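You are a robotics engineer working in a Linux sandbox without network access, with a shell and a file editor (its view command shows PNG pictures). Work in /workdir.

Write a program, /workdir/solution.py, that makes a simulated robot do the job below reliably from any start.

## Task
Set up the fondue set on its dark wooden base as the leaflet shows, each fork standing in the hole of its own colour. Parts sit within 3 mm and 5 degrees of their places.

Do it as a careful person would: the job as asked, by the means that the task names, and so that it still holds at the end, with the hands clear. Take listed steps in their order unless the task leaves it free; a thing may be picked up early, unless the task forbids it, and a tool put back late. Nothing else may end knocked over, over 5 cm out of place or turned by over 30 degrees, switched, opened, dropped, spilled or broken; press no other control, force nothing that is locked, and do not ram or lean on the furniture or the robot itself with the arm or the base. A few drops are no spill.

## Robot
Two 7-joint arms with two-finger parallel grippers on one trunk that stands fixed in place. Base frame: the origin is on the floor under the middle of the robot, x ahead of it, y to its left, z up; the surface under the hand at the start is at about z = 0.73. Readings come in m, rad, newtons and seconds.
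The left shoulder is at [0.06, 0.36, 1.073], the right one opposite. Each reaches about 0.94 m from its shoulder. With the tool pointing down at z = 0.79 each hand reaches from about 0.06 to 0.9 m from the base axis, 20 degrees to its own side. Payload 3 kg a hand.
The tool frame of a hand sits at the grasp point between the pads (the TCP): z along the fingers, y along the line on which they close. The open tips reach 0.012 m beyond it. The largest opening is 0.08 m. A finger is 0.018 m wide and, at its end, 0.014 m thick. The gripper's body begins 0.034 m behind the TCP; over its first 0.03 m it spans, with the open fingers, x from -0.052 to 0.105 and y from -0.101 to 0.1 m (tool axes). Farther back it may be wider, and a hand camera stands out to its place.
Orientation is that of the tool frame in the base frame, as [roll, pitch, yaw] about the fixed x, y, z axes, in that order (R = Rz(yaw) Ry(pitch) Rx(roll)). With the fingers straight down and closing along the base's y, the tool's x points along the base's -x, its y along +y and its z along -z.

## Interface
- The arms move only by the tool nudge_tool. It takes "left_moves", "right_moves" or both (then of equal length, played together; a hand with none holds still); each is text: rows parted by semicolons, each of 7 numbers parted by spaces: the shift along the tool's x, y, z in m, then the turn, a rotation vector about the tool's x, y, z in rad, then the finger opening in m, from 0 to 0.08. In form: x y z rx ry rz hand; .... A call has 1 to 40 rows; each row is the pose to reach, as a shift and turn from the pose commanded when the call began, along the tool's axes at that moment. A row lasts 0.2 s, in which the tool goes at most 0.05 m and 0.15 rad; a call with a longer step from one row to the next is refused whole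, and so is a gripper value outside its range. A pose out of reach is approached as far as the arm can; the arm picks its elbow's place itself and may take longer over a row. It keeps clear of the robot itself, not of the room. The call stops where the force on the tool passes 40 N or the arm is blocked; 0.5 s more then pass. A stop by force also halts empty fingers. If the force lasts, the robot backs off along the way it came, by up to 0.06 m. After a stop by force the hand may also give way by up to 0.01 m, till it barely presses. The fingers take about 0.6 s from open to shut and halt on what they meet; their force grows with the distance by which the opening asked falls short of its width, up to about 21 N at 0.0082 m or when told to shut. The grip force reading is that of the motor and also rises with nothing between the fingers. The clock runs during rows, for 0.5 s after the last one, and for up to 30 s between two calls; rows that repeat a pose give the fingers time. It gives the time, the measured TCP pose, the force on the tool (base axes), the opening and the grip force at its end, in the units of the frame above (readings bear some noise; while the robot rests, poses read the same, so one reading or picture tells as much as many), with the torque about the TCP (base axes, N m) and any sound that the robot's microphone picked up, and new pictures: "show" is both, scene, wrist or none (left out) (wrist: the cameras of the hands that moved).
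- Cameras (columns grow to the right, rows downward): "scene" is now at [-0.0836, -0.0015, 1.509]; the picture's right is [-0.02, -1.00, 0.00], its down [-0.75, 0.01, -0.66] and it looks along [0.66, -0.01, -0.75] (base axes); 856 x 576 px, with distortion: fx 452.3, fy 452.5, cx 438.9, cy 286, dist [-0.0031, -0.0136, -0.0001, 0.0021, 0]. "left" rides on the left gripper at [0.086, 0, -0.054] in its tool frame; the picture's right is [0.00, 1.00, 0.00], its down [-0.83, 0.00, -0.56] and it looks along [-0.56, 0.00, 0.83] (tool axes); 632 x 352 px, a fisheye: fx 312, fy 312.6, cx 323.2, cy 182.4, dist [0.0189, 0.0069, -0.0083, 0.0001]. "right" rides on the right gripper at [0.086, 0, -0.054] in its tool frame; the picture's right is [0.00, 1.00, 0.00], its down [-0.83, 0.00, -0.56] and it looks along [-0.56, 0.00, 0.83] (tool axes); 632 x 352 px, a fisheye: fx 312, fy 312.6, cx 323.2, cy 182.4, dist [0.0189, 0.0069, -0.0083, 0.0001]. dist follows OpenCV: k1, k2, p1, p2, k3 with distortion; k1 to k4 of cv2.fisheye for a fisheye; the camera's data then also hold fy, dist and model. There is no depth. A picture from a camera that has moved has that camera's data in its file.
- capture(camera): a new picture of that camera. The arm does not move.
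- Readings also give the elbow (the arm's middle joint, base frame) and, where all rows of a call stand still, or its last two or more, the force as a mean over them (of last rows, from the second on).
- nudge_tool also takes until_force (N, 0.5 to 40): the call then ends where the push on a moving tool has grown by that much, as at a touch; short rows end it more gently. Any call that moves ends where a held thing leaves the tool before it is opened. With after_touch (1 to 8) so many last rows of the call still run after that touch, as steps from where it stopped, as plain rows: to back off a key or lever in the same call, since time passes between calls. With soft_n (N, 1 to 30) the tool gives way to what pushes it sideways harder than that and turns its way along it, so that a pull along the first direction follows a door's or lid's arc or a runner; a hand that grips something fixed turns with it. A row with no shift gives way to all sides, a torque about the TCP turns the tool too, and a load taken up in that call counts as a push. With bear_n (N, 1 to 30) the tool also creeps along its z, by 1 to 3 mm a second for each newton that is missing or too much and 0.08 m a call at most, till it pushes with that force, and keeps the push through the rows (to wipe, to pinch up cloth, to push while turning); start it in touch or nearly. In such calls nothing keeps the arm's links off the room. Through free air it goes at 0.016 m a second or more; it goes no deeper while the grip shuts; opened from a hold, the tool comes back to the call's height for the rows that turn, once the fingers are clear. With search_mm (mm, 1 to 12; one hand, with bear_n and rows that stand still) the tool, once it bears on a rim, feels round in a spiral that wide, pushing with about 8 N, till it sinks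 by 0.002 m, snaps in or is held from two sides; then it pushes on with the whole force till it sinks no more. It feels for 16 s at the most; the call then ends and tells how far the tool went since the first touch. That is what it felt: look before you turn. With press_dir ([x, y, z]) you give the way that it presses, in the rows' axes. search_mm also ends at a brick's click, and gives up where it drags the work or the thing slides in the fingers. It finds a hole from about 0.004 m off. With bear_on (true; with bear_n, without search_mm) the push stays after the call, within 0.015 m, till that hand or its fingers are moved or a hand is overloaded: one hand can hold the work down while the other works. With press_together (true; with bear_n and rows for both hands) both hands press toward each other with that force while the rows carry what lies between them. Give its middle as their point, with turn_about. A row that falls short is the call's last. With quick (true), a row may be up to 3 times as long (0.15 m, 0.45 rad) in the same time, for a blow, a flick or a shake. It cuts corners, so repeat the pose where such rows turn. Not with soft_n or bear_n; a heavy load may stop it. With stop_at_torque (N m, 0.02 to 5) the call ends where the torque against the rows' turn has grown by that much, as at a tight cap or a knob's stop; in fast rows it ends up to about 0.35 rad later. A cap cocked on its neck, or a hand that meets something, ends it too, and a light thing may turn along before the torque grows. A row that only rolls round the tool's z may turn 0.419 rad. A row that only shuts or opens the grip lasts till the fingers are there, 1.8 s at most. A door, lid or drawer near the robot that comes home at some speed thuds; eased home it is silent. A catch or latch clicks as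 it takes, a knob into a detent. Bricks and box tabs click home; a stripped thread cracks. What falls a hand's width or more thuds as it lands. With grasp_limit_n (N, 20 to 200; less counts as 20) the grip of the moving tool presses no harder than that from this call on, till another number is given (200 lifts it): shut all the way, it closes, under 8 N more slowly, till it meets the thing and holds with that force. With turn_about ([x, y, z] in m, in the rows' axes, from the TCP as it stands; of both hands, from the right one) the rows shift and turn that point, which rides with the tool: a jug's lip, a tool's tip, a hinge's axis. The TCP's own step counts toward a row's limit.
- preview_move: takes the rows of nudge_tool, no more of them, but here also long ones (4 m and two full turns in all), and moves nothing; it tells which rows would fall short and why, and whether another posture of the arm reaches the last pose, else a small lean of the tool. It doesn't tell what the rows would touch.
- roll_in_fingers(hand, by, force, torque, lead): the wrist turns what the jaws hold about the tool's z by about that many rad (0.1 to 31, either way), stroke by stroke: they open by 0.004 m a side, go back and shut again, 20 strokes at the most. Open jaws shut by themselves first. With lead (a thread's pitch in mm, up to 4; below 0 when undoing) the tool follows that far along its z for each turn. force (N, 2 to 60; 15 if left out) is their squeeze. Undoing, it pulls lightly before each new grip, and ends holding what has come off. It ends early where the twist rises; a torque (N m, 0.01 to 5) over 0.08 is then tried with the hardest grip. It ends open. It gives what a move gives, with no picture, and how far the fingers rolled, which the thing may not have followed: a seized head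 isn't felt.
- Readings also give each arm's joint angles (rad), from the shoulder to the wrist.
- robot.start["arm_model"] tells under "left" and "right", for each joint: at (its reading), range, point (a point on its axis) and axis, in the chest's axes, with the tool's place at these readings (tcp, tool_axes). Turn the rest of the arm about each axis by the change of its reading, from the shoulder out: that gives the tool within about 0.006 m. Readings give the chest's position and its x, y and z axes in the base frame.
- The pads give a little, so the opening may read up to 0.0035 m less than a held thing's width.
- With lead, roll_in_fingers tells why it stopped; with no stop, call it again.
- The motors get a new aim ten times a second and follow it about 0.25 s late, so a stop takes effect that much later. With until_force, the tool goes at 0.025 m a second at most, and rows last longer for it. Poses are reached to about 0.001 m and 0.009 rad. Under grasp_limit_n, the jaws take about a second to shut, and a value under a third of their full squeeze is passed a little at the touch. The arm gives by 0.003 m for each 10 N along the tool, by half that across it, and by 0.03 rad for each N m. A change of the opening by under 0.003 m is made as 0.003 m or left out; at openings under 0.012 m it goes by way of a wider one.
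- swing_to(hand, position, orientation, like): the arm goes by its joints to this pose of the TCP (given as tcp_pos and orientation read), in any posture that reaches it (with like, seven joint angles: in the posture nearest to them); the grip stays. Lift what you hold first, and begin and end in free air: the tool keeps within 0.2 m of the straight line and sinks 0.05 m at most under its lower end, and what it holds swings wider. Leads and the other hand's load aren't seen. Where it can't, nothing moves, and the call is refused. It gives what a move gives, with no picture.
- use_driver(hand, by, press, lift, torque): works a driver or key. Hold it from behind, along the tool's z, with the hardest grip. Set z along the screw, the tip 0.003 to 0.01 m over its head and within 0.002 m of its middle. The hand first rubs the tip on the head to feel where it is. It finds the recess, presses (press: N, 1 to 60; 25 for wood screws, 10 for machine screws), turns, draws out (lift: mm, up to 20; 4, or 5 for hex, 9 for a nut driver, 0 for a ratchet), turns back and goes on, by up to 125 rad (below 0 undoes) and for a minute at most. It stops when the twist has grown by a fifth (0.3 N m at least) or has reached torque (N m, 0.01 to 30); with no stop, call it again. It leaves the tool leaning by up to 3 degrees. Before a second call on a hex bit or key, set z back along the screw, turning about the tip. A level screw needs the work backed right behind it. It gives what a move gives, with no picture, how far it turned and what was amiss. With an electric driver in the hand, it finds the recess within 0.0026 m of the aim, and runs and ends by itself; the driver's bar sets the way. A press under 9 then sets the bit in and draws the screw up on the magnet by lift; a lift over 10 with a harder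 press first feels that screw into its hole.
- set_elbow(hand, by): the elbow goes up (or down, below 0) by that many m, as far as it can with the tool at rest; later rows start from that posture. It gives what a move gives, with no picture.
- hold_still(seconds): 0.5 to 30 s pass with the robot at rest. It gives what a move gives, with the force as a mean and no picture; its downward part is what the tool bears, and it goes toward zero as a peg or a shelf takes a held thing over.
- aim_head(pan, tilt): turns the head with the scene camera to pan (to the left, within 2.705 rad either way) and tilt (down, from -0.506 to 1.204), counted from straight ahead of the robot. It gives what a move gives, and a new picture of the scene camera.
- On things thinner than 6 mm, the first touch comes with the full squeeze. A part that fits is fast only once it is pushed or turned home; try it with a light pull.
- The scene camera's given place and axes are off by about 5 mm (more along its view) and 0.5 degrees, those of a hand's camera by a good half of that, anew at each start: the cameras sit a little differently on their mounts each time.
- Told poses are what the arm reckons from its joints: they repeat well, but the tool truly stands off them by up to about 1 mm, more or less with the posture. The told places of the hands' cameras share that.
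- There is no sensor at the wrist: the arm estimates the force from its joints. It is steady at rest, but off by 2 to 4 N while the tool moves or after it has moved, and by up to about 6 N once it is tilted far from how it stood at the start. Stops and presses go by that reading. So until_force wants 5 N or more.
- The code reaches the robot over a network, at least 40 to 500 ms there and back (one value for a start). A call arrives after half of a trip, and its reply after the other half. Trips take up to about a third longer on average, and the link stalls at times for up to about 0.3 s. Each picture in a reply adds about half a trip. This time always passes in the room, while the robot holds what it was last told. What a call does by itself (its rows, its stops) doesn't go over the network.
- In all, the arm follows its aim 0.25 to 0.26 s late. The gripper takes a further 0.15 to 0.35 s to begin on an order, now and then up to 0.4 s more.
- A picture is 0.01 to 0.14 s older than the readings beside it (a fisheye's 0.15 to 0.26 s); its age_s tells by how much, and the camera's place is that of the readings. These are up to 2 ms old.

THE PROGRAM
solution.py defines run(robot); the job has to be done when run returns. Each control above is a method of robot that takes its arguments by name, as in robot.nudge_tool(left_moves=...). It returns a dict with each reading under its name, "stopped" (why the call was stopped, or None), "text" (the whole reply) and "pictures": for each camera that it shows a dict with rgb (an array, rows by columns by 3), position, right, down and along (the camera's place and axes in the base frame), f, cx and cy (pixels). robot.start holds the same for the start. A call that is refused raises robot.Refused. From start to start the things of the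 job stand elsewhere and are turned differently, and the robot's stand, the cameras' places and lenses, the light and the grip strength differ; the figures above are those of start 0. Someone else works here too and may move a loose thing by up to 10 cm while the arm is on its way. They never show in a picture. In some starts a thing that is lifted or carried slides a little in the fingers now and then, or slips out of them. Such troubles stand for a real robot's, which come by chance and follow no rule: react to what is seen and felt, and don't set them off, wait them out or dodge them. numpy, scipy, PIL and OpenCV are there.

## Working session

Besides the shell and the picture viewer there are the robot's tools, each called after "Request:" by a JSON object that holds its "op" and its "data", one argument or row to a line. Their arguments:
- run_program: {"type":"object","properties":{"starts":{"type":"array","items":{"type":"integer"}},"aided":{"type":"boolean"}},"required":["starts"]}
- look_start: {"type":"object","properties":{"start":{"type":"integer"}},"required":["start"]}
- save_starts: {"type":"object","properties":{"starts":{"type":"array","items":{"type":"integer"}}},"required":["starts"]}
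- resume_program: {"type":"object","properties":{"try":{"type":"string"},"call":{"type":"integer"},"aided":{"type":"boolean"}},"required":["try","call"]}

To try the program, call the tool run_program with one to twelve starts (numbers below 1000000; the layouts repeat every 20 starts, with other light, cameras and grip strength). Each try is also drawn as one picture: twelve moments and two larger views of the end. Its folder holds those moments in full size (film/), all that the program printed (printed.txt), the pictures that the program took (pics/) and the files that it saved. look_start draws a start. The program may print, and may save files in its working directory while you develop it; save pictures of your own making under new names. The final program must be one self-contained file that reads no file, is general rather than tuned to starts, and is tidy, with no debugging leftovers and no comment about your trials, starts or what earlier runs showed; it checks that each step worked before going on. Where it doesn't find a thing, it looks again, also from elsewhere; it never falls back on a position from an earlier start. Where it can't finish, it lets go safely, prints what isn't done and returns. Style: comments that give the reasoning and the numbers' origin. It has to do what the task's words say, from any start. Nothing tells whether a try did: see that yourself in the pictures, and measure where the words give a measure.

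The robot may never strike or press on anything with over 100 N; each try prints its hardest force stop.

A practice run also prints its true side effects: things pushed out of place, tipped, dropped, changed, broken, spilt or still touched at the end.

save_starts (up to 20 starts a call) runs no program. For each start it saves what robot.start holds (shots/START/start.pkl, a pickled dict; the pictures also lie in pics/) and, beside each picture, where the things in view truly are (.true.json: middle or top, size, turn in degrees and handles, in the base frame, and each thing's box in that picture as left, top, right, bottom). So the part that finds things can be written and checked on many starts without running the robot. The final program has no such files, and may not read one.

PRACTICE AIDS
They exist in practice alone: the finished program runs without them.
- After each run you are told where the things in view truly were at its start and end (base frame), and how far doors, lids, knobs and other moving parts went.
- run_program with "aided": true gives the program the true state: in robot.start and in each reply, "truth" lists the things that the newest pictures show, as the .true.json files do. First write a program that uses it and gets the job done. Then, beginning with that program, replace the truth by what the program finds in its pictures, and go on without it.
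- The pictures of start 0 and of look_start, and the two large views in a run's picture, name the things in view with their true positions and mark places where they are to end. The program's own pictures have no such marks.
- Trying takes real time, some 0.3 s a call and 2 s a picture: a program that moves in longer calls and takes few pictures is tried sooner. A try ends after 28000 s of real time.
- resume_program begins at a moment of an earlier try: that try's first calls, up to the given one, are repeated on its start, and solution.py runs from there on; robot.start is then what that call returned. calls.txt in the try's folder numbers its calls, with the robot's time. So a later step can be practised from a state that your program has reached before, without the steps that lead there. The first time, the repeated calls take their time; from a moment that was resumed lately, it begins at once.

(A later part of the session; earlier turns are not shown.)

```bash
cd /workdir && cat src/10_core.py
```

```text
import itertools

import cv2
import numpy as np
from scipy.optimize import least_squares, linear_sum_assignment
from scipy.spatial.transform import Rotation

X, Y, Z = np.eye(3)


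# ---------------------------------------------------------------------------------------------
# Poses
# ---------------------------------------------------------------------------------------------

def unit(v):
    v = np.asarray(v, float)
    return v / (np.linalg.norm(v, axis=-1, keepdims=True) + 1e-12)


def rot(vector):
    """Rotation matrix of a rotation vector."""
    return cv2.Rodrigues(np.asarray(vector, float))[0]


def rotvec(matrix):
    return Rotation.from_matrix(matrix).as_rotvec()


def wrap(angle, period=2 * np.pi):
    return (angle + period / 2) % period - period / 2


def heading(angle):
    return np.array([np.cos(angle), np.sin(angle), 0.0])


def swing(a, b):
    """The smallest rotation that takes direction a to direction b."""
    axis = np.cross(a, b)
    return rot(unit(axis) * np.arctan2(np.linalg.norm(axis), np.dot(a, b)))


class Pose:
    """A rigid placement: `a @ b` chains two, `a(points)` carries points into a's parent frame."""

    def __init__(self, p=(0, 0, 0), R=None):
        self.p = np.array(p, float)
        self.R = np.eye(3) if R is None else np.array(R, float)

    def __matmul__(self, other):
        return Pose(self.p + self.R @ other.p, self.R @ other.R)

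    def __call__(self, points):
        return np.asarray(points, float) @ self.R.T + self.p

    def inv(self):
        return Pose(-self.R.T @ self.p, self.R.T)

    def shifted(self, by):
        return Pose(self.p + by, self.R)

    def stepped(self, x):
        """Shifted by x[:3] and turned about its own origin by x[3:], both in its own axes."""
        return self @ Pose(x[:3], rot(x[3:6]))

    def toward(self, other, share):
        return Pose(self.p + share * (other.p - self.p),
                    self.R @ rot(share * rotvec(self.R.T @ other.R)))

    @property
    def axis(self):
        return self.R[:, 2]

    @property
    def tilt(self):
        return np.arccos(np.clip(self.R[2, 2], -1, 1))

    @property
    def yaw(self):
        level = swing(self.axis, Z) @ self.R
        return np.arctan2(level[1, 0], level[0, 0])


def upright(p, yaw=0.0):
    return Pose(p, rot(yaw * Z))


# ---------------------------------------------------------------------------------------------
# Pictures
# ---------------------------------------------------------------------------------------------

class View:
    """A picture with its lens and its camera's pose (axes: right, down, along)."""

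    def __init__(self, picture):
        self.rgb = np.asarray(picture["rgb"], np.float32)
        self.smooth = cv2.GaussianBlur(self.rgb, (0, 0), 0.7)
        self.focal = np.array([picture["f"], picture.get("fy", picture["f"])], float)
        self.centre = np.array([picture["cx"], picture["cy"]], float)
        self.dist = np.array(picture.get("dist", np.zeros(5)), float)
        self.fisheye = picture.get("model") == "fisheye"
        axes = np.column_stack([picture["right"], picture["down"], picture["along"]])
        u, _, vt = np.linalg.svd(axes)
        self.told = Pose(picture["position"], u @ vt)
        self.pose = self.told
        self.tool = None
        self.free = np.ones(self.rgb.shape[:2], np.uint8)

    def project_local(self, points):
        x, y, z = points[..., 0], points[..., 1], points[..., 2]
        k = self.dist
        if self.fisheye:
            r = np.hypot(x, y) + 1e-12
            t = np.minimum(np.arctan2(r, z), 1.6)
            t2 = t * t
            s = t * (1 + t2 * (k[0] + t2 * (k[1] + t2 * (k[2] + t2 * k[3])))) / r
            u, v = x * s, y * s
        else:
            z = np.maximum(z, 1e-3)
            x, y = x / z, y / z
            r2 = np.minimum(x * x + y * y, 2.5)
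            s = 1 + r2 * (k[0] + r2 * (k[1] + r2 * k[4]))
            u = x * s + 2 * k[2] * x * y + k[3] * (r2 + 2 * x * x)
            v = y * s + k[2] * (r2 + 2 * y * y) + 2 * k[3] * x * y
        return np.stack([u, v], -1) * self.focal + self.centre

    def project(self, points):
        return self.project_local((np.asarray(points, float) - self.pose.p) @ self.pose.R)

    def rays(self, pixels):
        flat = ((np.asarray(pixels, float) - self.centre) / self.focal).reshape(-1, 1, 2)
        undistort = cv2.fisheye.undistortPoints if self.fisheye else cv2.undistortPoints
        xy = undistort(flat, np.eye(3), self.dist[:4] if self.fisheye else self.dist)[:, 0]
        rays = unit(np.column_stack([xy, np.ones(len(xy))])) @ self.pose.R.T
        return rays.reshape(np.shape(pixels)[:-1] + (3,))

    def on_level(self, pixels, z):
        rays = self.rays(pixels)
        return self.pose.p + rays * ((z - self.pose.p[2]) / rays[..., 2])[..., None]

    def read(self, pixels, image=None):
        """The picture (or a map of its size) at these pixel positions, interpolated."""
        image = self.smooth if image is None else image
        flat = np.asarray(pixels, np.float32).reshape(-1, 2)
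        padded = np.zeros((-(-len(flat) // 1024) * 1024, 2), np.float32)
        padded[:len(flat)] = flat
        out = cv2.remap(image, padded.reshape(-1, 1024, 2), None, cv2.INTER_LINEAR,
                        borderMode=cv2.BORDER_REPLICATE)
        out = out.reshape((-1,) + image.shape[2:])[:len(flat)]
        return out.reshape(np.shape(pixels)[:-1] + image.shape[2:])

    def shows(self, pixels, border=3):
        """Which pixels lie in the picture and aren't covered by the hand."""
        height, width = self.free.shape
        u, v = pixels[..., 0], pixels[..., 1]
        inside = (u > border) & (u < width - 1 - border) & (v > border) & (v < height - 1 - border)
        return inside & (self.free[np.clip(v, 0, height - 1).astype(int),
                                   np.clip(u, 0, width - 1).astype(int)] > 0)

    def cover(self, points, free=None, grow=2):
        """Marks the convex body with these corner points as hiding what lies behind it."""
        free = self.free if free is None else free
        hull = cv2.convexHull(np.clip(self.project(points), -2000, 3000).astype(np.int32))
        cv2.fillConvexPoly(free, hull, 0)
        cv2.polylines(free, [hull], True, 0, 2 * grow)


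# An edge's contrast is the colour weighting that rises from its inner side to its outer side.
ANY = np.zeros(3)
DARK_INSIDE = np.ones(3) / np.sqrt(3)
BRIGHT_INSIDE = -DARK_INSIDE


class Edges:
    """Sample points on a model's edges, each with its tangent, outward direction and contrast."""

    def __init__(self, points, tangents, outward, contrast=ANY, seen=True):
        self.points = np.asarray(points, float)
        count = len(self.points)
        self.tangents, self.outward, self.contrast = (
            np.broadcast_to(a, (count, 3)) for a in (tangents, outward, contrast))
        self.seen = np.broadcast_to(seen, count)

    @staticmethod
    def join(pieces):
        return Edges(*(np.concatenate([getattr(piece, name) for piece in pieces])
                       for name in ("points", "tangents", "outward", "contrast", "seen")))

    def only(self, keep):
        return Edges(self.points, self.tangents, self.outward, self.contrast, self.seen & keep)

    def placed(self, pose):
        return Edges(pose(self.points), self.tangents @ pose.R.T, self.outward @ pose.R.T,
                     self.contrast, self.seen)


def circle(radius, z, contrast=ANY, count=48, at=(0, 0)):
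    angles = (np.arange(count) + 0.5) * 2 * np.pi / count
    outward = np.column_stack([np.cos(angles), np.sin(angles), np.zeros(count)])
    return Edges(radius * outward + [at[0], at[1], z], np.cross(Z, outward), outward, contrast)


def line(a, b, outward, contrast=ANY, count=12):
    a, b = np.array(a, float), np.array(b, float)
    return Edges(np.linspace(a, b, count), unit(b - a), outward, contrast)


def flanks(radius, z0, z1, eye, contrast=ANY, count=12):
    """The two outlines of a cylinder about the z axis, as seen from the point `eye`."""
    bearing = np.arctan2(eye[1], eye[0])
    spread = np.arccos(min(radius / max(np.hypot(eye[0], eye[1]), 1e-6), 1.0))
    sides = [heading(bearing + sign * spread) for sign in (1, -1)]
    return Edges.join([line(radius * s + z0 * Z, radius * s + z1 * Z, s, contrast, count)
                       for s in sides]).only(spread > 0.3)


def edge_normals(view, edges):
    """Pixel positions of placed edges, and their outward normals in the picture."""
    pixels = view.project(edges.points)
    along = unit(view.project(edges.points + 1e-4 * edges.tangents) - pixels)
    normals = np.column_stack([along[:, 1], -along[:, 0]])
    out = view.project(edges.points + 1e-4 * edges.outward) - pixels
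    return pixels, normals * np.where(np.sum(normals * out, 1) < 0, -1, 1)[:, None]


def match_edges(view, edges, reach):
    """Looks for each edge point up to `reach` pixels along its normal.

    Gives the pixels found, the normals, and a weight from 0 (nothing there) to 1 (clear edge).
    """
    pixels, normals = edge_normals(view, edges)
    along = np.column_stack([-normals[:, 1], normals[:, 0]])
    steps = np.arange(-np.ceil(reach) - 1.5, np.ceil(reach) + 1.6, 0.5)
    probes = pixels[:, None] + steps[None, :, None] * normals[:, None]
    profile = np.mean([view.read(probes + s * along[:, None]) for s in (-1, 0, 1)], 0)
    # Dividing by the brightness makes an edge in the shade count like one in the light;
    # the 25 grey levels added keep the grain of dark areas from counting.
    rise = (profile[:, 4:] - profile[:, :-4]) / (profile[:, 2:-2].mean(2, keepdims=True) + 25)
    signed = np.einsum("nsc,nc->ns", rise, edges.contrast)
    strength = np.where(edges.contrast.any(1)[:, None], signed, np.linalg.norm(rise, axis=2))
    steps = steps[2:-2]
    left, mid, right = strength[:, :-2], strength[:, 1:-1], strength[:, 2:]
    peaks = np.where((mid >= left) & (mid > right), np.maximum(mid, 0), 0)
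    best = np.argmax(np.sqrt(peaks) * np.exp(-0.5 * (steps[1:-1] / reach) ** 2), 1)
    rows = np.arange(len(pixels))
    a, b, c = left[rows, best], mid[rows, best], right[rows, best]
    offset = steps[1:-1][best] + 0.5 * np.clip(0.5 * (a - c) / (a - 2 * b + c - 1e-9), -0.5, 0.5)
    found = pixels + offset[:, None] * normals
    weight = np.clip((peaks[rows, best] - 0.04) / 0.12, 0, 1)
    visible = edges.seen & view.shows(pixels) & view.shows(found)
    return found, normals, weight * visible, visible


class Fit:
    """A fitted pose with its covariance, the share of its edges that were found in place,
    and the share that could be seen at all."""

    def __init__(self, pose, covariance, support, in_view):
        self.pose, self.covariance, self.support, self.in_view = pose, covariance, support, in_view


def fit_pose(views, outline, start, sigma, reaches=(6, 4, 2.5, 2, 1.5), frame=None):
    """Moves a model until its edges lie on those of the pictures.

    outline(eye) gives the model's edges in its own frame for a camera at `eye` in that frame.
    sigma holds how far the pose may be expected off `start`: three shifts and three turns in
    the axes of `frame` (the model's own if left out), 0 for what is known.
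    """
    frame = frame or start
    relative = frame.inv() @ start
    sigma = np.asarray(sigma, float)
    free = np.flatnonzero(sigma)
    x = np.zeros(6)
    for reach in reaches:
        pose = frame.stepped(x) @ relative
        matches = []
        for view in views:
            edges = outline(pose.inv()(view.pose.p))
            matches.append((view, edges.points) + match_edges(view, edges.placed(pose), reach))

        def misses(x):
            pose = frame.stepped(x) @ relative
            return np.concatenate([np.sum((view.project(pose(points)) - found) * normals, 1)
                                   for view, points, found, normals, _, _ in matches])

        weight = np.concatenate([m[4] for m in matches])
        miss = misses(x)
        slopes = np.column_stack([(misses(x + 1e-5 * np.eye(6)[i]) - miss) / 1e-5 for i in free])
        step = np.zeros(len(free))
        for scale in (reach / 2, reach / 3, reach / 4, reach / 4):
            w = weight / (1 + ((miss + slopes @ step) / scale) ** 2) ** 2
            # Neighbouring points share their errors, so each counts as good to one pixel only.
            normal = slopes.T @ (w[:, None] * slopes) + np.diag(sigma[free] ** -2.0)
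            step = -np.linalg.solve(normal, slopes.T @ (w * miss) + x[free] / sigma[free] ** 2)
        x[free] += step
    visible = np.concatenate([m[5] for m in matches])
    support = np.sum(weight * (np.abs(misses(x)) < 1.0)) / max(visible.sum(), 1)
    covariance = np.zeros((6, 6))
    covariance[np.ix_(free, free)] = np.linalg.inv(normal)
    return Fit(frame.stepped(x) @ relative, covariance, support, visible.mean())
```

```bash
cd /workdir && cat src/20_space.py src/30_kit.py
```

```text
# ---------------------------------------------------------------------------------------------
# Room to move
# ---------------------------------------------------------------------------------------------

def box_corners(low, high):
    return np.array(list(itertools.product(*zip(low, high))), float)


def box_skin(low, high, gap):
    """Points on the faces of a box, at most `gap` apart."""
    ticks = [np.linspace(a, b, int(np.ceil((b - a) / gap)) + 1) for a, b in zip(low, high)]
    points = np.array(list(itertools.product(*ticks)))
    return points[np.any(np.isclose(points, low) | np.isclose(points, high), 1)]


def tube_skin(inner, outer, z0, z1, gap):
    """Points on the faces of a tube about the z axis, at most `gap` apart."""
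    rings = []
    for r in np.linspace(inner, outer, int(np.ceil((outer - inner) / gap)) + 1):
        is_wall = np.isclose(r, outer) or (inner > 0 and np.isclose(r, inner))
        for z in np.linspace(z0, z1, int(np.ceil((z1 - z0) / gap)) + 1 if is_wall else 2):
            rings.append(circle(r, z, count=int(2 * np.pi * r / gap) + 1).points)
    return np.concatenate(rings)


def finger_boxes(opening):
    """Pad, slanted shank and root of both fingers, in the tool frame."""
    half = opening / 2
    left = [((-0.009, half, -0.012), (0.009, half + 0.014, 0.012)),
            ((-0.010, half + 0.002, -0.021), (0.010, half + 0.021, -0.012)),
            ((-0.010, half + 0.008, -0.034), (0.010, half + 0.027, -0.021))]
    return left + [((a[0], -b[1], a[2]), (b[0], -a[1], b[2])) for a, b in left]


def finger_skin(opening):
    return np.concatenate([box_skin(*box, 0.007) for box in finger_boxes(opening)])


# The hand in its tool frame, measured in side views: body, the box on its back, camera, strut.
PALM = ((-0.024, -0.103, -0.112), (0.024, 0.103, -0.034))
HAND_SKIN = np.concatenate([
    box_skin(*PALM, 0.012),
    box_skin((-0.053, -0.018, -0.082), (-0.025, 0.018, -0.040), 0.012),
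    box_skin((0.078, -0.017, -0.082), (0.112, 0.017, -0.046), 0.012),
    box_skin((0.024, -0.007, -0.098), (0.078, 0.007, -0.070), 0.014),
    tube_skin(0.046, 0.046, -0.20, -0.107, 0.016)])

# The clearance that is ample for each group; the wrist's is large because the arm picks its
# elbow's place itself, which moves the wrist by a few cm.
AMPLE_FINGERS, AMPLE_HAND, AMPLE_WRIST = 0.0075, 0.02, 0.04


class HeightMap:
    """How high the things on the table stand at each place. The hand always comes from above,
    so whatever is under a thing's top counts as solid."""

    CELL = 0.0025
    ORIGIN = np.array([0.0, -1.0])
    SHAPE = (520, 800)

    def __init__(self, level):
        self.heights = np.full(self.SHAPE, level, np.float32)
        self.grown = {}

    def cells(self, points):
        index = np.rint((points[..., :2] - self.ORIGIN) / self.CELL).astype(np.int32)
        return (np.clip(index[..., 0], 0, self.SHAPE[0] - 1),
                np.clip(index[..., 1], 0, self.SHAPE[1] - 1))

    def add(self, points):
        """Raises the map to these surface points, which lie closer together than its cells."""
        np.maximum.at(self.heights, self.cells(points), points[:, 2].astype(np.float32))
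        self.grown = {}

    def at(self, points, margin=0.0):
        """The greatest height within `margin` of each point."""
        radius = int(round(margin / self.CELL))
        if radius not in self.grown:
            disc = cv2.getStructuringElement(cv2.MORPH_ELLIPSE, (2 * radius + 1,) * 2)
            self.grown[radius] = cv2.dilate(self.heights, disc)
        return self.grown[radius][self.cells(points)]

    def room(self, points, ample, ample_above=None):
        """Clearance of each set of points (..., n, 3) as a share of `ample`: 1 at most, and
        below 0 where they are inside something."""
        ample_above = ample_above or ample
        best = np.full(points.shape[:-2], -np.inf)
        for share in (0.33, 0.67, 1.0):
            above = np.min(points[..., 2] - self.at(points, share * ample), -1)
            best = np.maximum(best, np.minimum(share, above / ample_above))
        return best


def carried(points, p, R):
    """Tool-frame points at each of many tool poses."""
    return np.matmul(points.astype(np.float32), np.swapaxes(R, -1, -2).astype(np.float32)) \
        + p[..., None, :].astype(np.float32)


# ---------------------------------------------------------------------------------------------
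# Arms
# ---------------------------------------------------------------------------------------------

DOWN = np.diag([-1.0, 1.0, -1.0])
FULL_OPENING = 0.08
# Lengths from the arm model: TCP to the wrist's level, the wrist's sideways step, shoulder to
# elbow, elbow to wrist, and the angle by which the forearm's axis misses the elbow.
WRIST_BACK, WRIST_STEP, UPPER_ARM, FOREARM, FOREARM_SKEW = 0.207, 0.088, 0.3266, 0.3928, 0.2116
LONGEST_REACH = 0.708           # 11 mm short of the stretched arm
WRIST_RADIUS = 0.056
# The hand camera's nominal place on the tool: it looks 34.2 degrees back toward the fingers.
CAMERA_MOUNT = Pose((0.086, 0, -0.054), rot(-0.5971 * Y) @ rot(np.pi / 2 * Z))


def tool_turn(yaw, lean=0.0):
    """Fingers down, camera behind them when seen along `yaw`; lean tips them away from it."""
    return rot(yaw * Z) @ rot(-lean * Y) @ DOWN


class Posture:
    """Where wrist and forearm stand for tool poses (p, R), with the elbow up."""

    def __init__(self, arm, p, R):
        z = R[..., 2]
        hub = p - WRIST_BACK * z
        outward = unit((hub - arm.shoulder) * [1, 1, 0])
        forearm = unit(outward - 0.5 * Z)
        for _ in range(4):
            step = unit(forearm - np.sum(forearm * z, -1, keepdims=True) * z)
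            wrist = hub - WRIST_STEP * step
            reach = np.linalg.norm(wrist - arm.shoulder, axis=-1, keepdims=True)
            ahead = (wrist - arm.shoulder) / reach
            up = unit(Z - ahead[..., 2:] * ahead)
            cosine = (FOREARM ** 2 + reach ** 2 - UPPER_ARM ** 2) / (2 * FOREARM * reach)
            slope = np.arccos(np.clip(cosine, -1, 1)) + FOREARM_SKEW
            forearm = np.cos(slope) * ahead - np.sin(slope) * up
        self.wrist, self.forearm, self.reach = wrist, forearm, reach[..., 0]
        self.hinge = np.cross(z, step)
        self.bend = (np.arccos(np.clip(np.sum(forearm * z, -1), -1, 1))
                     * np.sign(np.sum(step * outward, -1)))
        # The last joint reads 0 with the camera toward the wrist; the two arms are mirrored.
        roll = arm.mirror * np.arctan2(np.sum(step * R[..., 1], -1), -np.sum(step * R[..., 0], -1))
        middle, half_range = np.mean(arm.roll_range), np.ptp(arm.roll_range) / 2
        self.roll = middle + wrap(roll - middle)
        # 1 is comfortable and 0 the limit: of the arm's length, of folding it (0.26 m), of the
        # wrist coming straight (its two rolls then line up), and of the last joint's range.
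        self.ease = np.minimum.reduce([
            (LONGEST_REACH - self.reach) / 0.03, (self.reach - 0.26) / 0.04,
            (self.bend - 0.25) / 0.2, (half_range - 0.25 - np.abs(self.roll - middle)) / 0.2,
            np.ones_like(self.reach)])

    def skin(self):
        """Points on the underside of the wrist and of the forearm's last 0.24 m."""
        centres = [self.wrist + a * self.hinge - b * self.forearm
                   for a, b in itertools.product((-0.045, 0, 0.045), (0, 0.06, 0.12, 0.18, 0.24))]
        dome = np.concatenate([circle(np.sin(t), -np.cos(t), count=n).points
                               for t, n in ((0, 1), (0.5, 6), (1.0, 10), (1.5, 12))])
        points = np.stack(centres, -2)[..., None, :] + WRIST_RADIUS * dome
        return points.reshape(self.wrist.shape[:-1] + (len(centres) * len(dome), 3)).astype(np.float32)


class Arm:
    """One arm with its hand camera. Rows count from the pose last commanded, so that pose (aim)
    is kept beside the measured one (pose)."""

    def __init__(self, robot, side):
        self.robot, self.side = robot, side
        self.mirror = -1 if side == "left" else 1
        start = robot.start
        model = start["arm_model"][side]
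        self.shoulder = np.add(start["chest position"], model["point"][0])
        self.roll_range = model["range"][6]
        self.take_readings(start)
        self.aim = self.pose
        self.opening = FULL_OPENING
        self.mount_error = Pose()
        self.camera_offsets = []

    def take_readings(self, reply):
        self.reply = reply
        angles = reply[self.side + "_orientation"]
        self.pose = Pose(reply[self.side + "_tcp_pos"],
                         Rotation.from_euler("xyz", angles).as_matrix())
        self.force = np.array(reply[self.side + "_contact_force"], float)
        self.width = reply[self.side + "_gripper_width"]

    def run(self, poses, opening=None, **options):
        """Plays these poses as rows. Gives why it ended early, or None."""
        self.opening = self.opening if opening is None else float(np.clip(opening, 0, FULL_OPENING))
        poses = list(poses)
        while poses:
            steps = [self.aim.inv() @ pose for pose in poses[:40]]
            turns = [rotvec(step.R) for step in steps]
            # A rotation vector flips at half a turn, so a call ends well before that.
            count = next((i for i, t in enumerate(turns) if np.linalg.norm(t) > 2.6), len(turns))
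            rows = [" ".join(f"{v:.6f}" for v in (*step.p, *turn, self.opening))
                    for step, turn in zip(steps[:count], turns)]
            last = count == len(poses)
            given = {k: v for k, v in options.items() if last or k != "show"}
            reply = self.robot.nudge_tool(**{self.side + "_moves": ";".join(rows)}, **given)
            self.take_readings(reply)
            self.aim, poses = poses[count - 1], poses[count:]
            trouble = reply["stopped"] or ("out of reach" if "out of reach" in reply["text"] else None)
            if trouble or "bear_n" in options or "soft_n" in options:
                self.aim = self.pose
                return trouble
        return None

    def glide(self, goal, stride=0.03, rest=0, **options):
        """A straight move at `stride` m a row, then `rest` rows that stand still."""
        angle = np.linalg.norm(rotvec(self.aim.R.T @ goal.R))
        count = int(max(np.linalg.norm(goal.p - self.aim.p) / stride,
                        angle / min(0.12, 8 * stride))) + 1
        rows = [self.aim.toward(goal, (i + 1) / count) for i in range(count)]
        return self.run(rows + [goal] * rest, **options)

    def set_opening(self, opening, **options):
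        return self.run([self.aim] * 3, opening, **options)

    def view(self):
        """The hand camera's picture, from the last reply if it came with one."""
        picture = self.reply.get("pictures", {}).get(self.side)
        if picture is None:
            picture = self.robot.capture(camera=self.side)["pictures"][self.side]
        view = View(picture)
        # The camera's told place is steadier than the pose reading but stands a fraction of a mm
        # off it, so the tool's pose is taken from the camera, less the mean of that offset.
        tool = view.told @ CAMERA_MOUNT.inv()
        self.camera_offsets.append(tool.p - self.pose.p)
        view.tool = tool.shifted(-np.mean(self.camera_offsets[-12:], 0))
        view.pose = view.tool @ CAMERA_MOUNT @ self.mount_error
        for box in finger_boxes(self.width):
            view.cover(view.tool(box_corners(*box)), grow=4)
        for y in np.arange(-0.103, 0.1, 0.026):
            view.cover(view.tool(box_corners((-0.02, y, -0.09), (0.02, y + 0.026, -0.034))))
        return view

    def room(self, heights, p, R, opening, finger_heights=None):
        """Clearance of fingers, hand and wrist at many tool poses, as a share of ample."""
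        fingers = carried(finger_skin(opening), p, R)
        return np.minimum.reduce([
            (finger_heights or heights).room(fingers, AMPLE_FINGERS, 0.003),
            heights.room(carried(HAND_SKIN, p, R), AMPLE_HAND, 0.012),
            heights.room(Posture(self, p, R).skin(), AMPLE_WRIST)])


# ---------------------------------------------------------------------------------------------
# The kit. Sizes were measured in close views and by touch; each part's frame has its origin in
# the middle of its underside and z along its axis.
# ---------------------------------------------------------------------------------------------

DECK, BLOCK_TOP, BOARD_THICKNESS = 0.020, 0.045, 0.009
FORK_HOLES = np.array([[x, y, BLOCK_TOP] for x in (-0.127, 0.127) for y in (0.05, 0.0, -0.05)])
LEG_HOLES = np.array([0.059 * heading(a) + DECK * Z for a in np.radians([90, 210, 330])])
PAINT_RADIUS, FORK_HOLE_RADIUS, LEG_HOLE_RADIUS, RECESS_RADIUS = 0.013, 0.006, 0.0041, 0.029
FINE = 0.002                    # spacing of the points that fill the height map


def box_top(low, high):
    xs, ys = (np.linspace(a, b, int((b - a) / FINE) + 2) for a, b in zip(low, high[:2]))
    grid = np.stack(np.meshgrid(xs, ys), -1).reshape(-1, 2)
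    return np.column_stack([grid, np.full(len(grid), high[2])])


# The base, and the board on which it lies in a nest of battens, in the base's frame.
BOARD = ((-0.42, -0.093), (0.42, 0.217, 0.0))
FORK_RACK = ((0.167, 0.139), (0.413, 0.165, 0.030))
LEG_RACK = ((-0.158, 0.149), (-0.032, 0.175, 0.011))
FIXTURES = np.concatenate([box_top(*box) for box in (
    BOARD, FORK_RACK, LEG_RACK,
    ((-0.155, -0.085), (0.155, 0.085, 0.006)),
    ((-0.145, -0.075), (0.145, 0.075, DECK)),
    ((-0.145, -0.075), (-0.109, 0.075, BLOCK_TOP)), ((0.109, -0.075), (0.145, 0.075, BLOCK_TOP)),
    ((-0.369, -0.088), (-0.361, 0.052, 0.008)), ((-0.299, -0.088), (-0.291, 0.052, 0.008)))])

# The leaflet leans back on its stand; its frame has y toward its reader.
LEAFLET_FOOT, LEAFLET_TOP, LEAFLET_HALF = np.array([0, 0.096, 0]), np.array([0, 0.026, 0.265]), 0.21


class Kind:
    """A sort of part: its shape, its look and how it is held."""

    tubes = ()                  # (inner radius, outer radius, bottom, top)
    boxes = ()
    period = 0.0                # the turn after which it fits its place again; 0 if round
    grip_radius = 0.0           # where the TCP stands: 0 on the axis, else astride a wall
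    grip_height = 0.0
    grip_width = 0.0
    opening = FULL_OPENING
    most_lean = np.radians(45)
    sink = 0.0                  # how far it goes into what holds it

    def __init__(self):
        self.name = type(self).__name__.lower()
        self.surface, self.skin = self.points(FINE), self.points(0.008)
        self.height = self.surface[:, 2].max()
        self.radius = max(tube[1] for tube in self.tubes)

    def points(self, gap):
        return np.concatenate([tube_skin(*tube, gap) for tube in self.tubes]
                              + [box_skin(*box, gap) for box in self.boxes])

    def grips(self):
        """Tool poses in the part's frame; turned about the part's axis they give all others."""
        leans = np.radians(np.arange(-45, 46, 7.5))
        sides = (1, -1) if self.grip_radius else (0,)
        return [Pose((0, side * self.grip_radius, self.grip_height), tool_turn(0, lean))
                for side in sides for lean in leans if abs(lean) <= self.most_lean + 1e-6]

    def can_grip_at(self, tool):
        return True


class Cup(Kind):
    tubes = ((0.025, 0.028, 0.0, 0.036), (0.0, 0.025, 0.0, 0.003))
    grip_height, grip_width, opening, sink = 0.030, 0.056, 0.076, 0.012


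class Crown(Kind):
    tubes = ((0.0, 0.024, 0.0, 0.006), (0.0, 0.029, 0.006, 0.010), (0.0105, 0.0145, 0.010, 0.024))
    grip_height, grip_width, opening, sink = 0.0245, 0.029, 0.052, 0.006
    most_lean = np.radians(30)

    def grips(self):
        # A leaning finger's corner reaches lower, and must stay above the flange.
        return [g.shifted((0.009 * abs(g.axis[0]) + 0.012 * (abs(g.axis[2]) - 1)) * Z)
                for g in super().grips()]


class Leg(Kind):
    tubes = ((0.0, 0.00375, 0.0, 0.087), (0.0, 0.0073, 0.008, 0.079))
    grip_height, grip_width, opening, sink = 0.069, 0.0146, 0.030, 0.008


class Ring(Kind):
    tubes = ((0.046, 0.071, 0.0, 0.009),)
    period = 2 * np.pi / 3
    grip_radius, grip_height, grip_width, opening, sink = 0.0585, 0.009, 0.025, 0.044, 0.008
    most_lean = np.radians(22.5)


class Pot(Kind):
    tubes = ((0.0715, 0.075, 0.005, 0.079), (0.0, 0.0715, 0.0, 0.009))
    boxes = (((-0.019, 0.074, 0.050), (0.019, 0.092, 0.060)),
             ((-0.019, -0.092, 0.050), (0.019, -0.074, 0.060)))
    period = np.pi
    grip_radius, grip_height, grip_width, opening, sink = 0.0733, 0.068, 0.004, 0.030, 0.005
    most_lean = np.radians(22.5)

    def can_grip_at(self, tool):
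        return abs(tool.p[0]) > 0.034         # beside the handles


class Collar(Kind):
    tubes = ((0.040, 0.070, 0.0, 0.005), (0.040, 0.076, 0.005, 0.008), (0.040, 0.043, 0.008, 0.024))
    grip_radius, grip_height, grip_width, opening, sink = 0.0415, 0.0225, 0.003, 0.026, 0.005
    most_lean = np.radians(22.5)

    def grips(self):
        return [g.shifted((0.009 * abs(g.axis[0]) + 0.012 * (abs(g.axis[2]) - 1)) * Z)
                for g in super().grips()]


class Fork(Kind):
    tubes = ((0.0, 0.0055, 0.0, 0.088), (0.0, 0.0021, 0.088, 0.165))
    boxes = (((-0.005, -0.001, 0.165), (0.005, 0.001, 0.194)),)
    period = np.pi
    grip_height, grip_width, opening, sink = 0.177, 0.010, 0.020, 0.030

    def can_grip_at(self, tool):
        return abs(tool.R[0, 1]) > 0.999


CUP, CROWN, LEG, RING, POT, COLLAR, FORK = Cup(), Crown(), Leg(), Ring(), Pot(), Collar(), Fork()
```

```bash
cd /workdir && cat dev/aided1.py
```

```text
import pickle
class Part:
    def __init__(s,kind,pose): s.kind,s.pose=kind,pose
TURNS=np.radians(np.arange(0,360,7.5))
class Job:
    def __init__(s,robot):
        s.robot=robot; s.arms=[Arm(robot,'left'),Arm(robot,'right')]; s.log=[]
        T=robot.start['truth']
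        b=[t for t in T if t['name']=='pot ring'][0]; yaw=np.radians(b['yaw'])
        s.base=upright([*b['centre'][:2],0.739],yaw)@Pose([0.33,0.018,0])
        s.leaflet=s.base@upright([-0.2,0.327,-0.009],np.pi)
        K={'burner cup':CUP,'burner crown':CROWN,'stand leg':LEG,'pot ring':RING,'cheese pot':POT,'splash collar':COLLAR,'fondue fork':FORK}
        s.parts=[]
        for t in T:
            if t['name'] in K:
                k=K[t['name']]; R=rot(np.radians(t['yaw'])*Z)
                if t['tilt']>3: R=rot(s.base.R[:,0]*np.radians(t['tilt'])*(-1 if s.base.inv()(t['centre'])[1]>0.1 else 1))@R
                s.parts.append(Part(k,Pose(np.array(t['centre'])-R[:,2]*k.height/2,R)))
    def heights(s,skip=None):
        H=HeightMap(0.73); H.add(s.base(FIXTURES))
        g=box_top((-0.21,-0.097),(0.21,0.096,0)); g[:,2]=np.interp(g[:,1],[-0.097,0.02,0.026,0.096],[0.01,0.265,0.265,0.0]); H.add(s.leaflet(g))
        for p in s.parts:
            if p is not skip: H.add(p.pose(p.kind.surface))
        return H
    def scores(s,arm,kind,pose,H,opening):
        G=[upright((0,0,0),a)@g for g in kind.grips() for a in TURNS]
        T=[pose@g for g in G]; p=np.array([t.p for t in T]); R=np.array([t.R for t in T])
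        sc=Posture(arm,p,R).ease; ok=sc>0
        sc[ok]=np.minimum(sc[ok],arm.room(H,p[ok],R[ok],opening))
        sc[[not kind.can_grip_at(g) for g in G]]=-9
        return sc.reshape(-1,len(TURNS)),G
    def plan(s,part,seat):
        H=s.heights(part); k=part.kind; best=None; n=len(TURNS)
        for arm in s.arms:
            a,G=s.scores(arm,k,part.pose,H,k.opening); b,_=s.scores(arm,k,seat,H,k.grip_width+0.01)
            i,j=np.meshgrid(np.arange(n),np.arange(n),indexing='ij')
            allowed=np.abs(wrap(TURNS[j]-TURNS[i],k.period))<1e-3 if k.period else np.ones((n,n),bool)
            for gi,g in enumerate(k.grips()):
                lean=np.arccos(-g.axis[2])
                ya=np.array([np.abs(Posture(arm,(part.pose@x).p,(part.pose@x).R).roll) for x in G[gi*n:gi*n+n]]); yb=np.array([np.abs(Posture(arm,(seat@x).p,(seat@x).R).roll) for x in G[gi*n:gi*n+n]])
                m=np.minimum(a[gi][i],b[gi][j]); v=m+0.15*(a[gi][i]+b[gi][j])-0.5*lean-0.03*(ya[i]+yb[j]); v[~allowed]=-99
                u=np.unravel_index(np.argmax(v),v.shape)
                if best is None or v[u]>best[0]: best=(v[u],a[gi][u[0]],b[gi][u[1]],arm,G[gi*n+u[0]],seat@upright((0,0,0),TURNS[u[1]]-TURNS[u[0]]),lean)
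        print(k.name,'plan %.2f %.2f'%best[1:3],best[3].side,'lean %.0f'%np.degrees(best[6]))
        return best[3:6]
    def path(s,arm,A,B,top):
        def split(T):
            sw=swing(-Z,T.axis); L=sw.T@T.R@DOWN; return rotvec(sw),np.arctan2(L[1,0],L[0,0])
        (sa,ya),(sb,yb)=split(A),split(B)
        ra,rb=Posture(arm,A.p,A.R).roll,Posture(arm,B.p,B.R).roll
        bear=lambda T:np.arctan2(*(T.p-arm.shoulder)[1::-1])
        exp=-arm.mirror*(rb-ra)+bear(B)-bear(A); yb=ya+exp+wrap(yb-ya-exp)
        a=np.array([*A.p[:2],max(top,A.p[2])]); b=np.array([*B.p[:2],max(top,B.p[2])])
        out=[Pose(p,A.R) for p in np.linspace(A.p,a,int((a[2]-A.p[2])/0.025)+2)[1:]]
        n=int(max(np.linalg.norm(b-a)/0.03,(abs(yb-ya)+np.linalg.norm(sb-sa))/0.12))+1
        for t in np.arange(1,n+1)/n: out.append(Pose(a+t*(b-a),rot(sa+t*(sb-sa))@rot((ya+t*(yb-ya))*Z)@DOWN))
        return out+[Pose(p,B.R) for p in np.linspace(b,B.p,int((b[2]-B.p[2])/0.025)+2)[1:]]
    def travel(s,arm,goal,held=None,grip=None,**kw):
        H=s.heights(held); best=None
        for top in np.arange(min(arm.aim.p[2],goal.p[2]),1.25,0.02):
            P=s.path(arm,arm.aim,goal,top); p=np.array([t.p for t in P]); R=np.array([t.R for t in P])
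            r=arm.room(H,p,R,arm.opening)
            if held: r=np.minimum(r,H.room(carried(grip.inv()(held.kind.skin),p,R),0.015,0.01))
            need=min(r[0],r[-1],1)
            if best is None or r.min()>best[0]+1e-3: best=(r.min(),P,top)
            if r.min()>=need-0.01: break
        t=arm.run(best[1]+[goal]*2,**kw)
        if t or best[0]<0.5: print('travel',best[0],best[2],t)
    def shot(s,arm,tag):
        v=arm.view(); r=arm.reply
        s.log.append((tag,arm.side,{k:x for k,x in r.items() if k!='pictures'},r['pictures'][arm.side],arm.aim.p,arm.aim.R))
        pickle.dump(s.log,open('log.pkl','wb'))
    def say(s,arm,tag,part=None):
        r=arm.reply; e=arm.aim.inv()@arm.pose
        print('  ',tag,'z %.4f'%arm.pose.p[2],'err',np.round((arm.pose.p-arm.aim.p)*1e3,1),np.round(rotvec(e.R)*1e3),'F',arm.force,'T',r[arm.side+'_torque'],'w',arm.width,r[arm.side+'_grasp_force'],r['stopped'] or '',[l for l in r['text'].split('\n') if 'sound' in l or 'hear' in l or 'micro' in l] or '')
    def move(s,part,seat):
        k=part.kind; arm,G,seat=s.plan(part,seat)
        for o in s.arms:
            if o is not arm:
                park=Pose([0.42,0.55*np.sign(o.shoulder[1]),1.12],tool_turn(0))
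                if np.linalg.norm(o.aim.p-park.p)>0.02: s.travel(o,park)
        pick=part.pose@G
        s.travel(arm,pick.shifted(part.pose.axis*0.07),show='wrist'); s.shot(arm,k.name+' pre')
        arm.set_opening(k.opening)
        arm.glide(pick.shifted(part.pose.axis*0.02),0.015); arm.glide(pick,0.005,rest=1,until_force=8)
        arm.run([arm.aim]*5,0.0,show='wrist'); s.say(arm,'grip'); s.shot(arm,k.name+' grip')
        arm.glide(pick.shifted(Z*(0.05)),0.01,rest=3,show='wrist'); s.say(arm,'lift'); s.shot(arm,k.name+' lift')
        place=seat@G
        s.travel(arm,place.shifted(Z*(k.sink+0.012)),part,G,show='wrist'); s.say(arm,'hover'); s.shot(arm,k.name+' hover')
        arm.glide(place.shifted(Z*(k.sink+0.003)),0.005)
        t=arm.glide(place.shifted(-0.008*Z),0.0015,until_force=6,show='wrist'); s.say(arm,'down %.1f'%((arm.pose.p[2]-place.p[2])*1e3)); s.shot(arm,k.name+' down')
        if arm.pose.p[2]-place.p[2]>k.sink*0.6:
            arm.run([arm.aim]*5,bear_n=10,search_mm=4,press_dir=list(arm.aim.R.T@-Z)); s.say(arm,'search %.1f'%((arm.pose.p[2]-place.p[2])*1e3)); print([l for l in arm.reply['text'].split('\n') if not l.startswith(('left_','right_','chest','head','clock'))])
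        arm.set_opening(min(k.grip_width+0.014,0.08)); part.pose=seat
        arm.glide(arm.aim.shifted(0.06*Z),0.015,rest=2,show='wrist'); s.shot(arm,k.name+' after')
        arm.set_opening(0.08 if k is not FORK else 0.03)
        print('   truth',[(t['centre'],t['yaw'],t['tilt']) for t in arm.reply['truth'] if k.name in t['name'] and np.linalg.norm(np.array(t['centre'][:2])-seat.p[:2])<0.03 and 'ring' not in t['name'].replace(k.name,'')],np.round(seat.p+Z*k.height/2,4))
def run(robot):
    J=Job(robot); of=lambda k:[p for p in J.parts if p.kind is k]
    S=lambda p,yaw=0:J.base@upright(p,yaw)
    J.move(of(CUP)[0],S([0,0,0.008])); J.move(of(CROWN)[0],S([0,0,0.038]))
    for p,h in zip(of(LEG),LEG_HOLES[::-1]): J.move(p,S([*h[:2],0.012]))
    J.move(of(RING)[0],S([0,0,0.091])); J.move(of(POT)[0],S([0,0,0.095])); J.move(of(COLLAR)[0],S([0,0,0.169]))
    F=sorted(of(FORK),key=lambda p:J.base.inv()(p.pose.p)[0])
    for f,h in ((4,2),(1,1),(0,5)): J.move(F[f],S([*FORK_HOLES[h,:2],0.015]))
```

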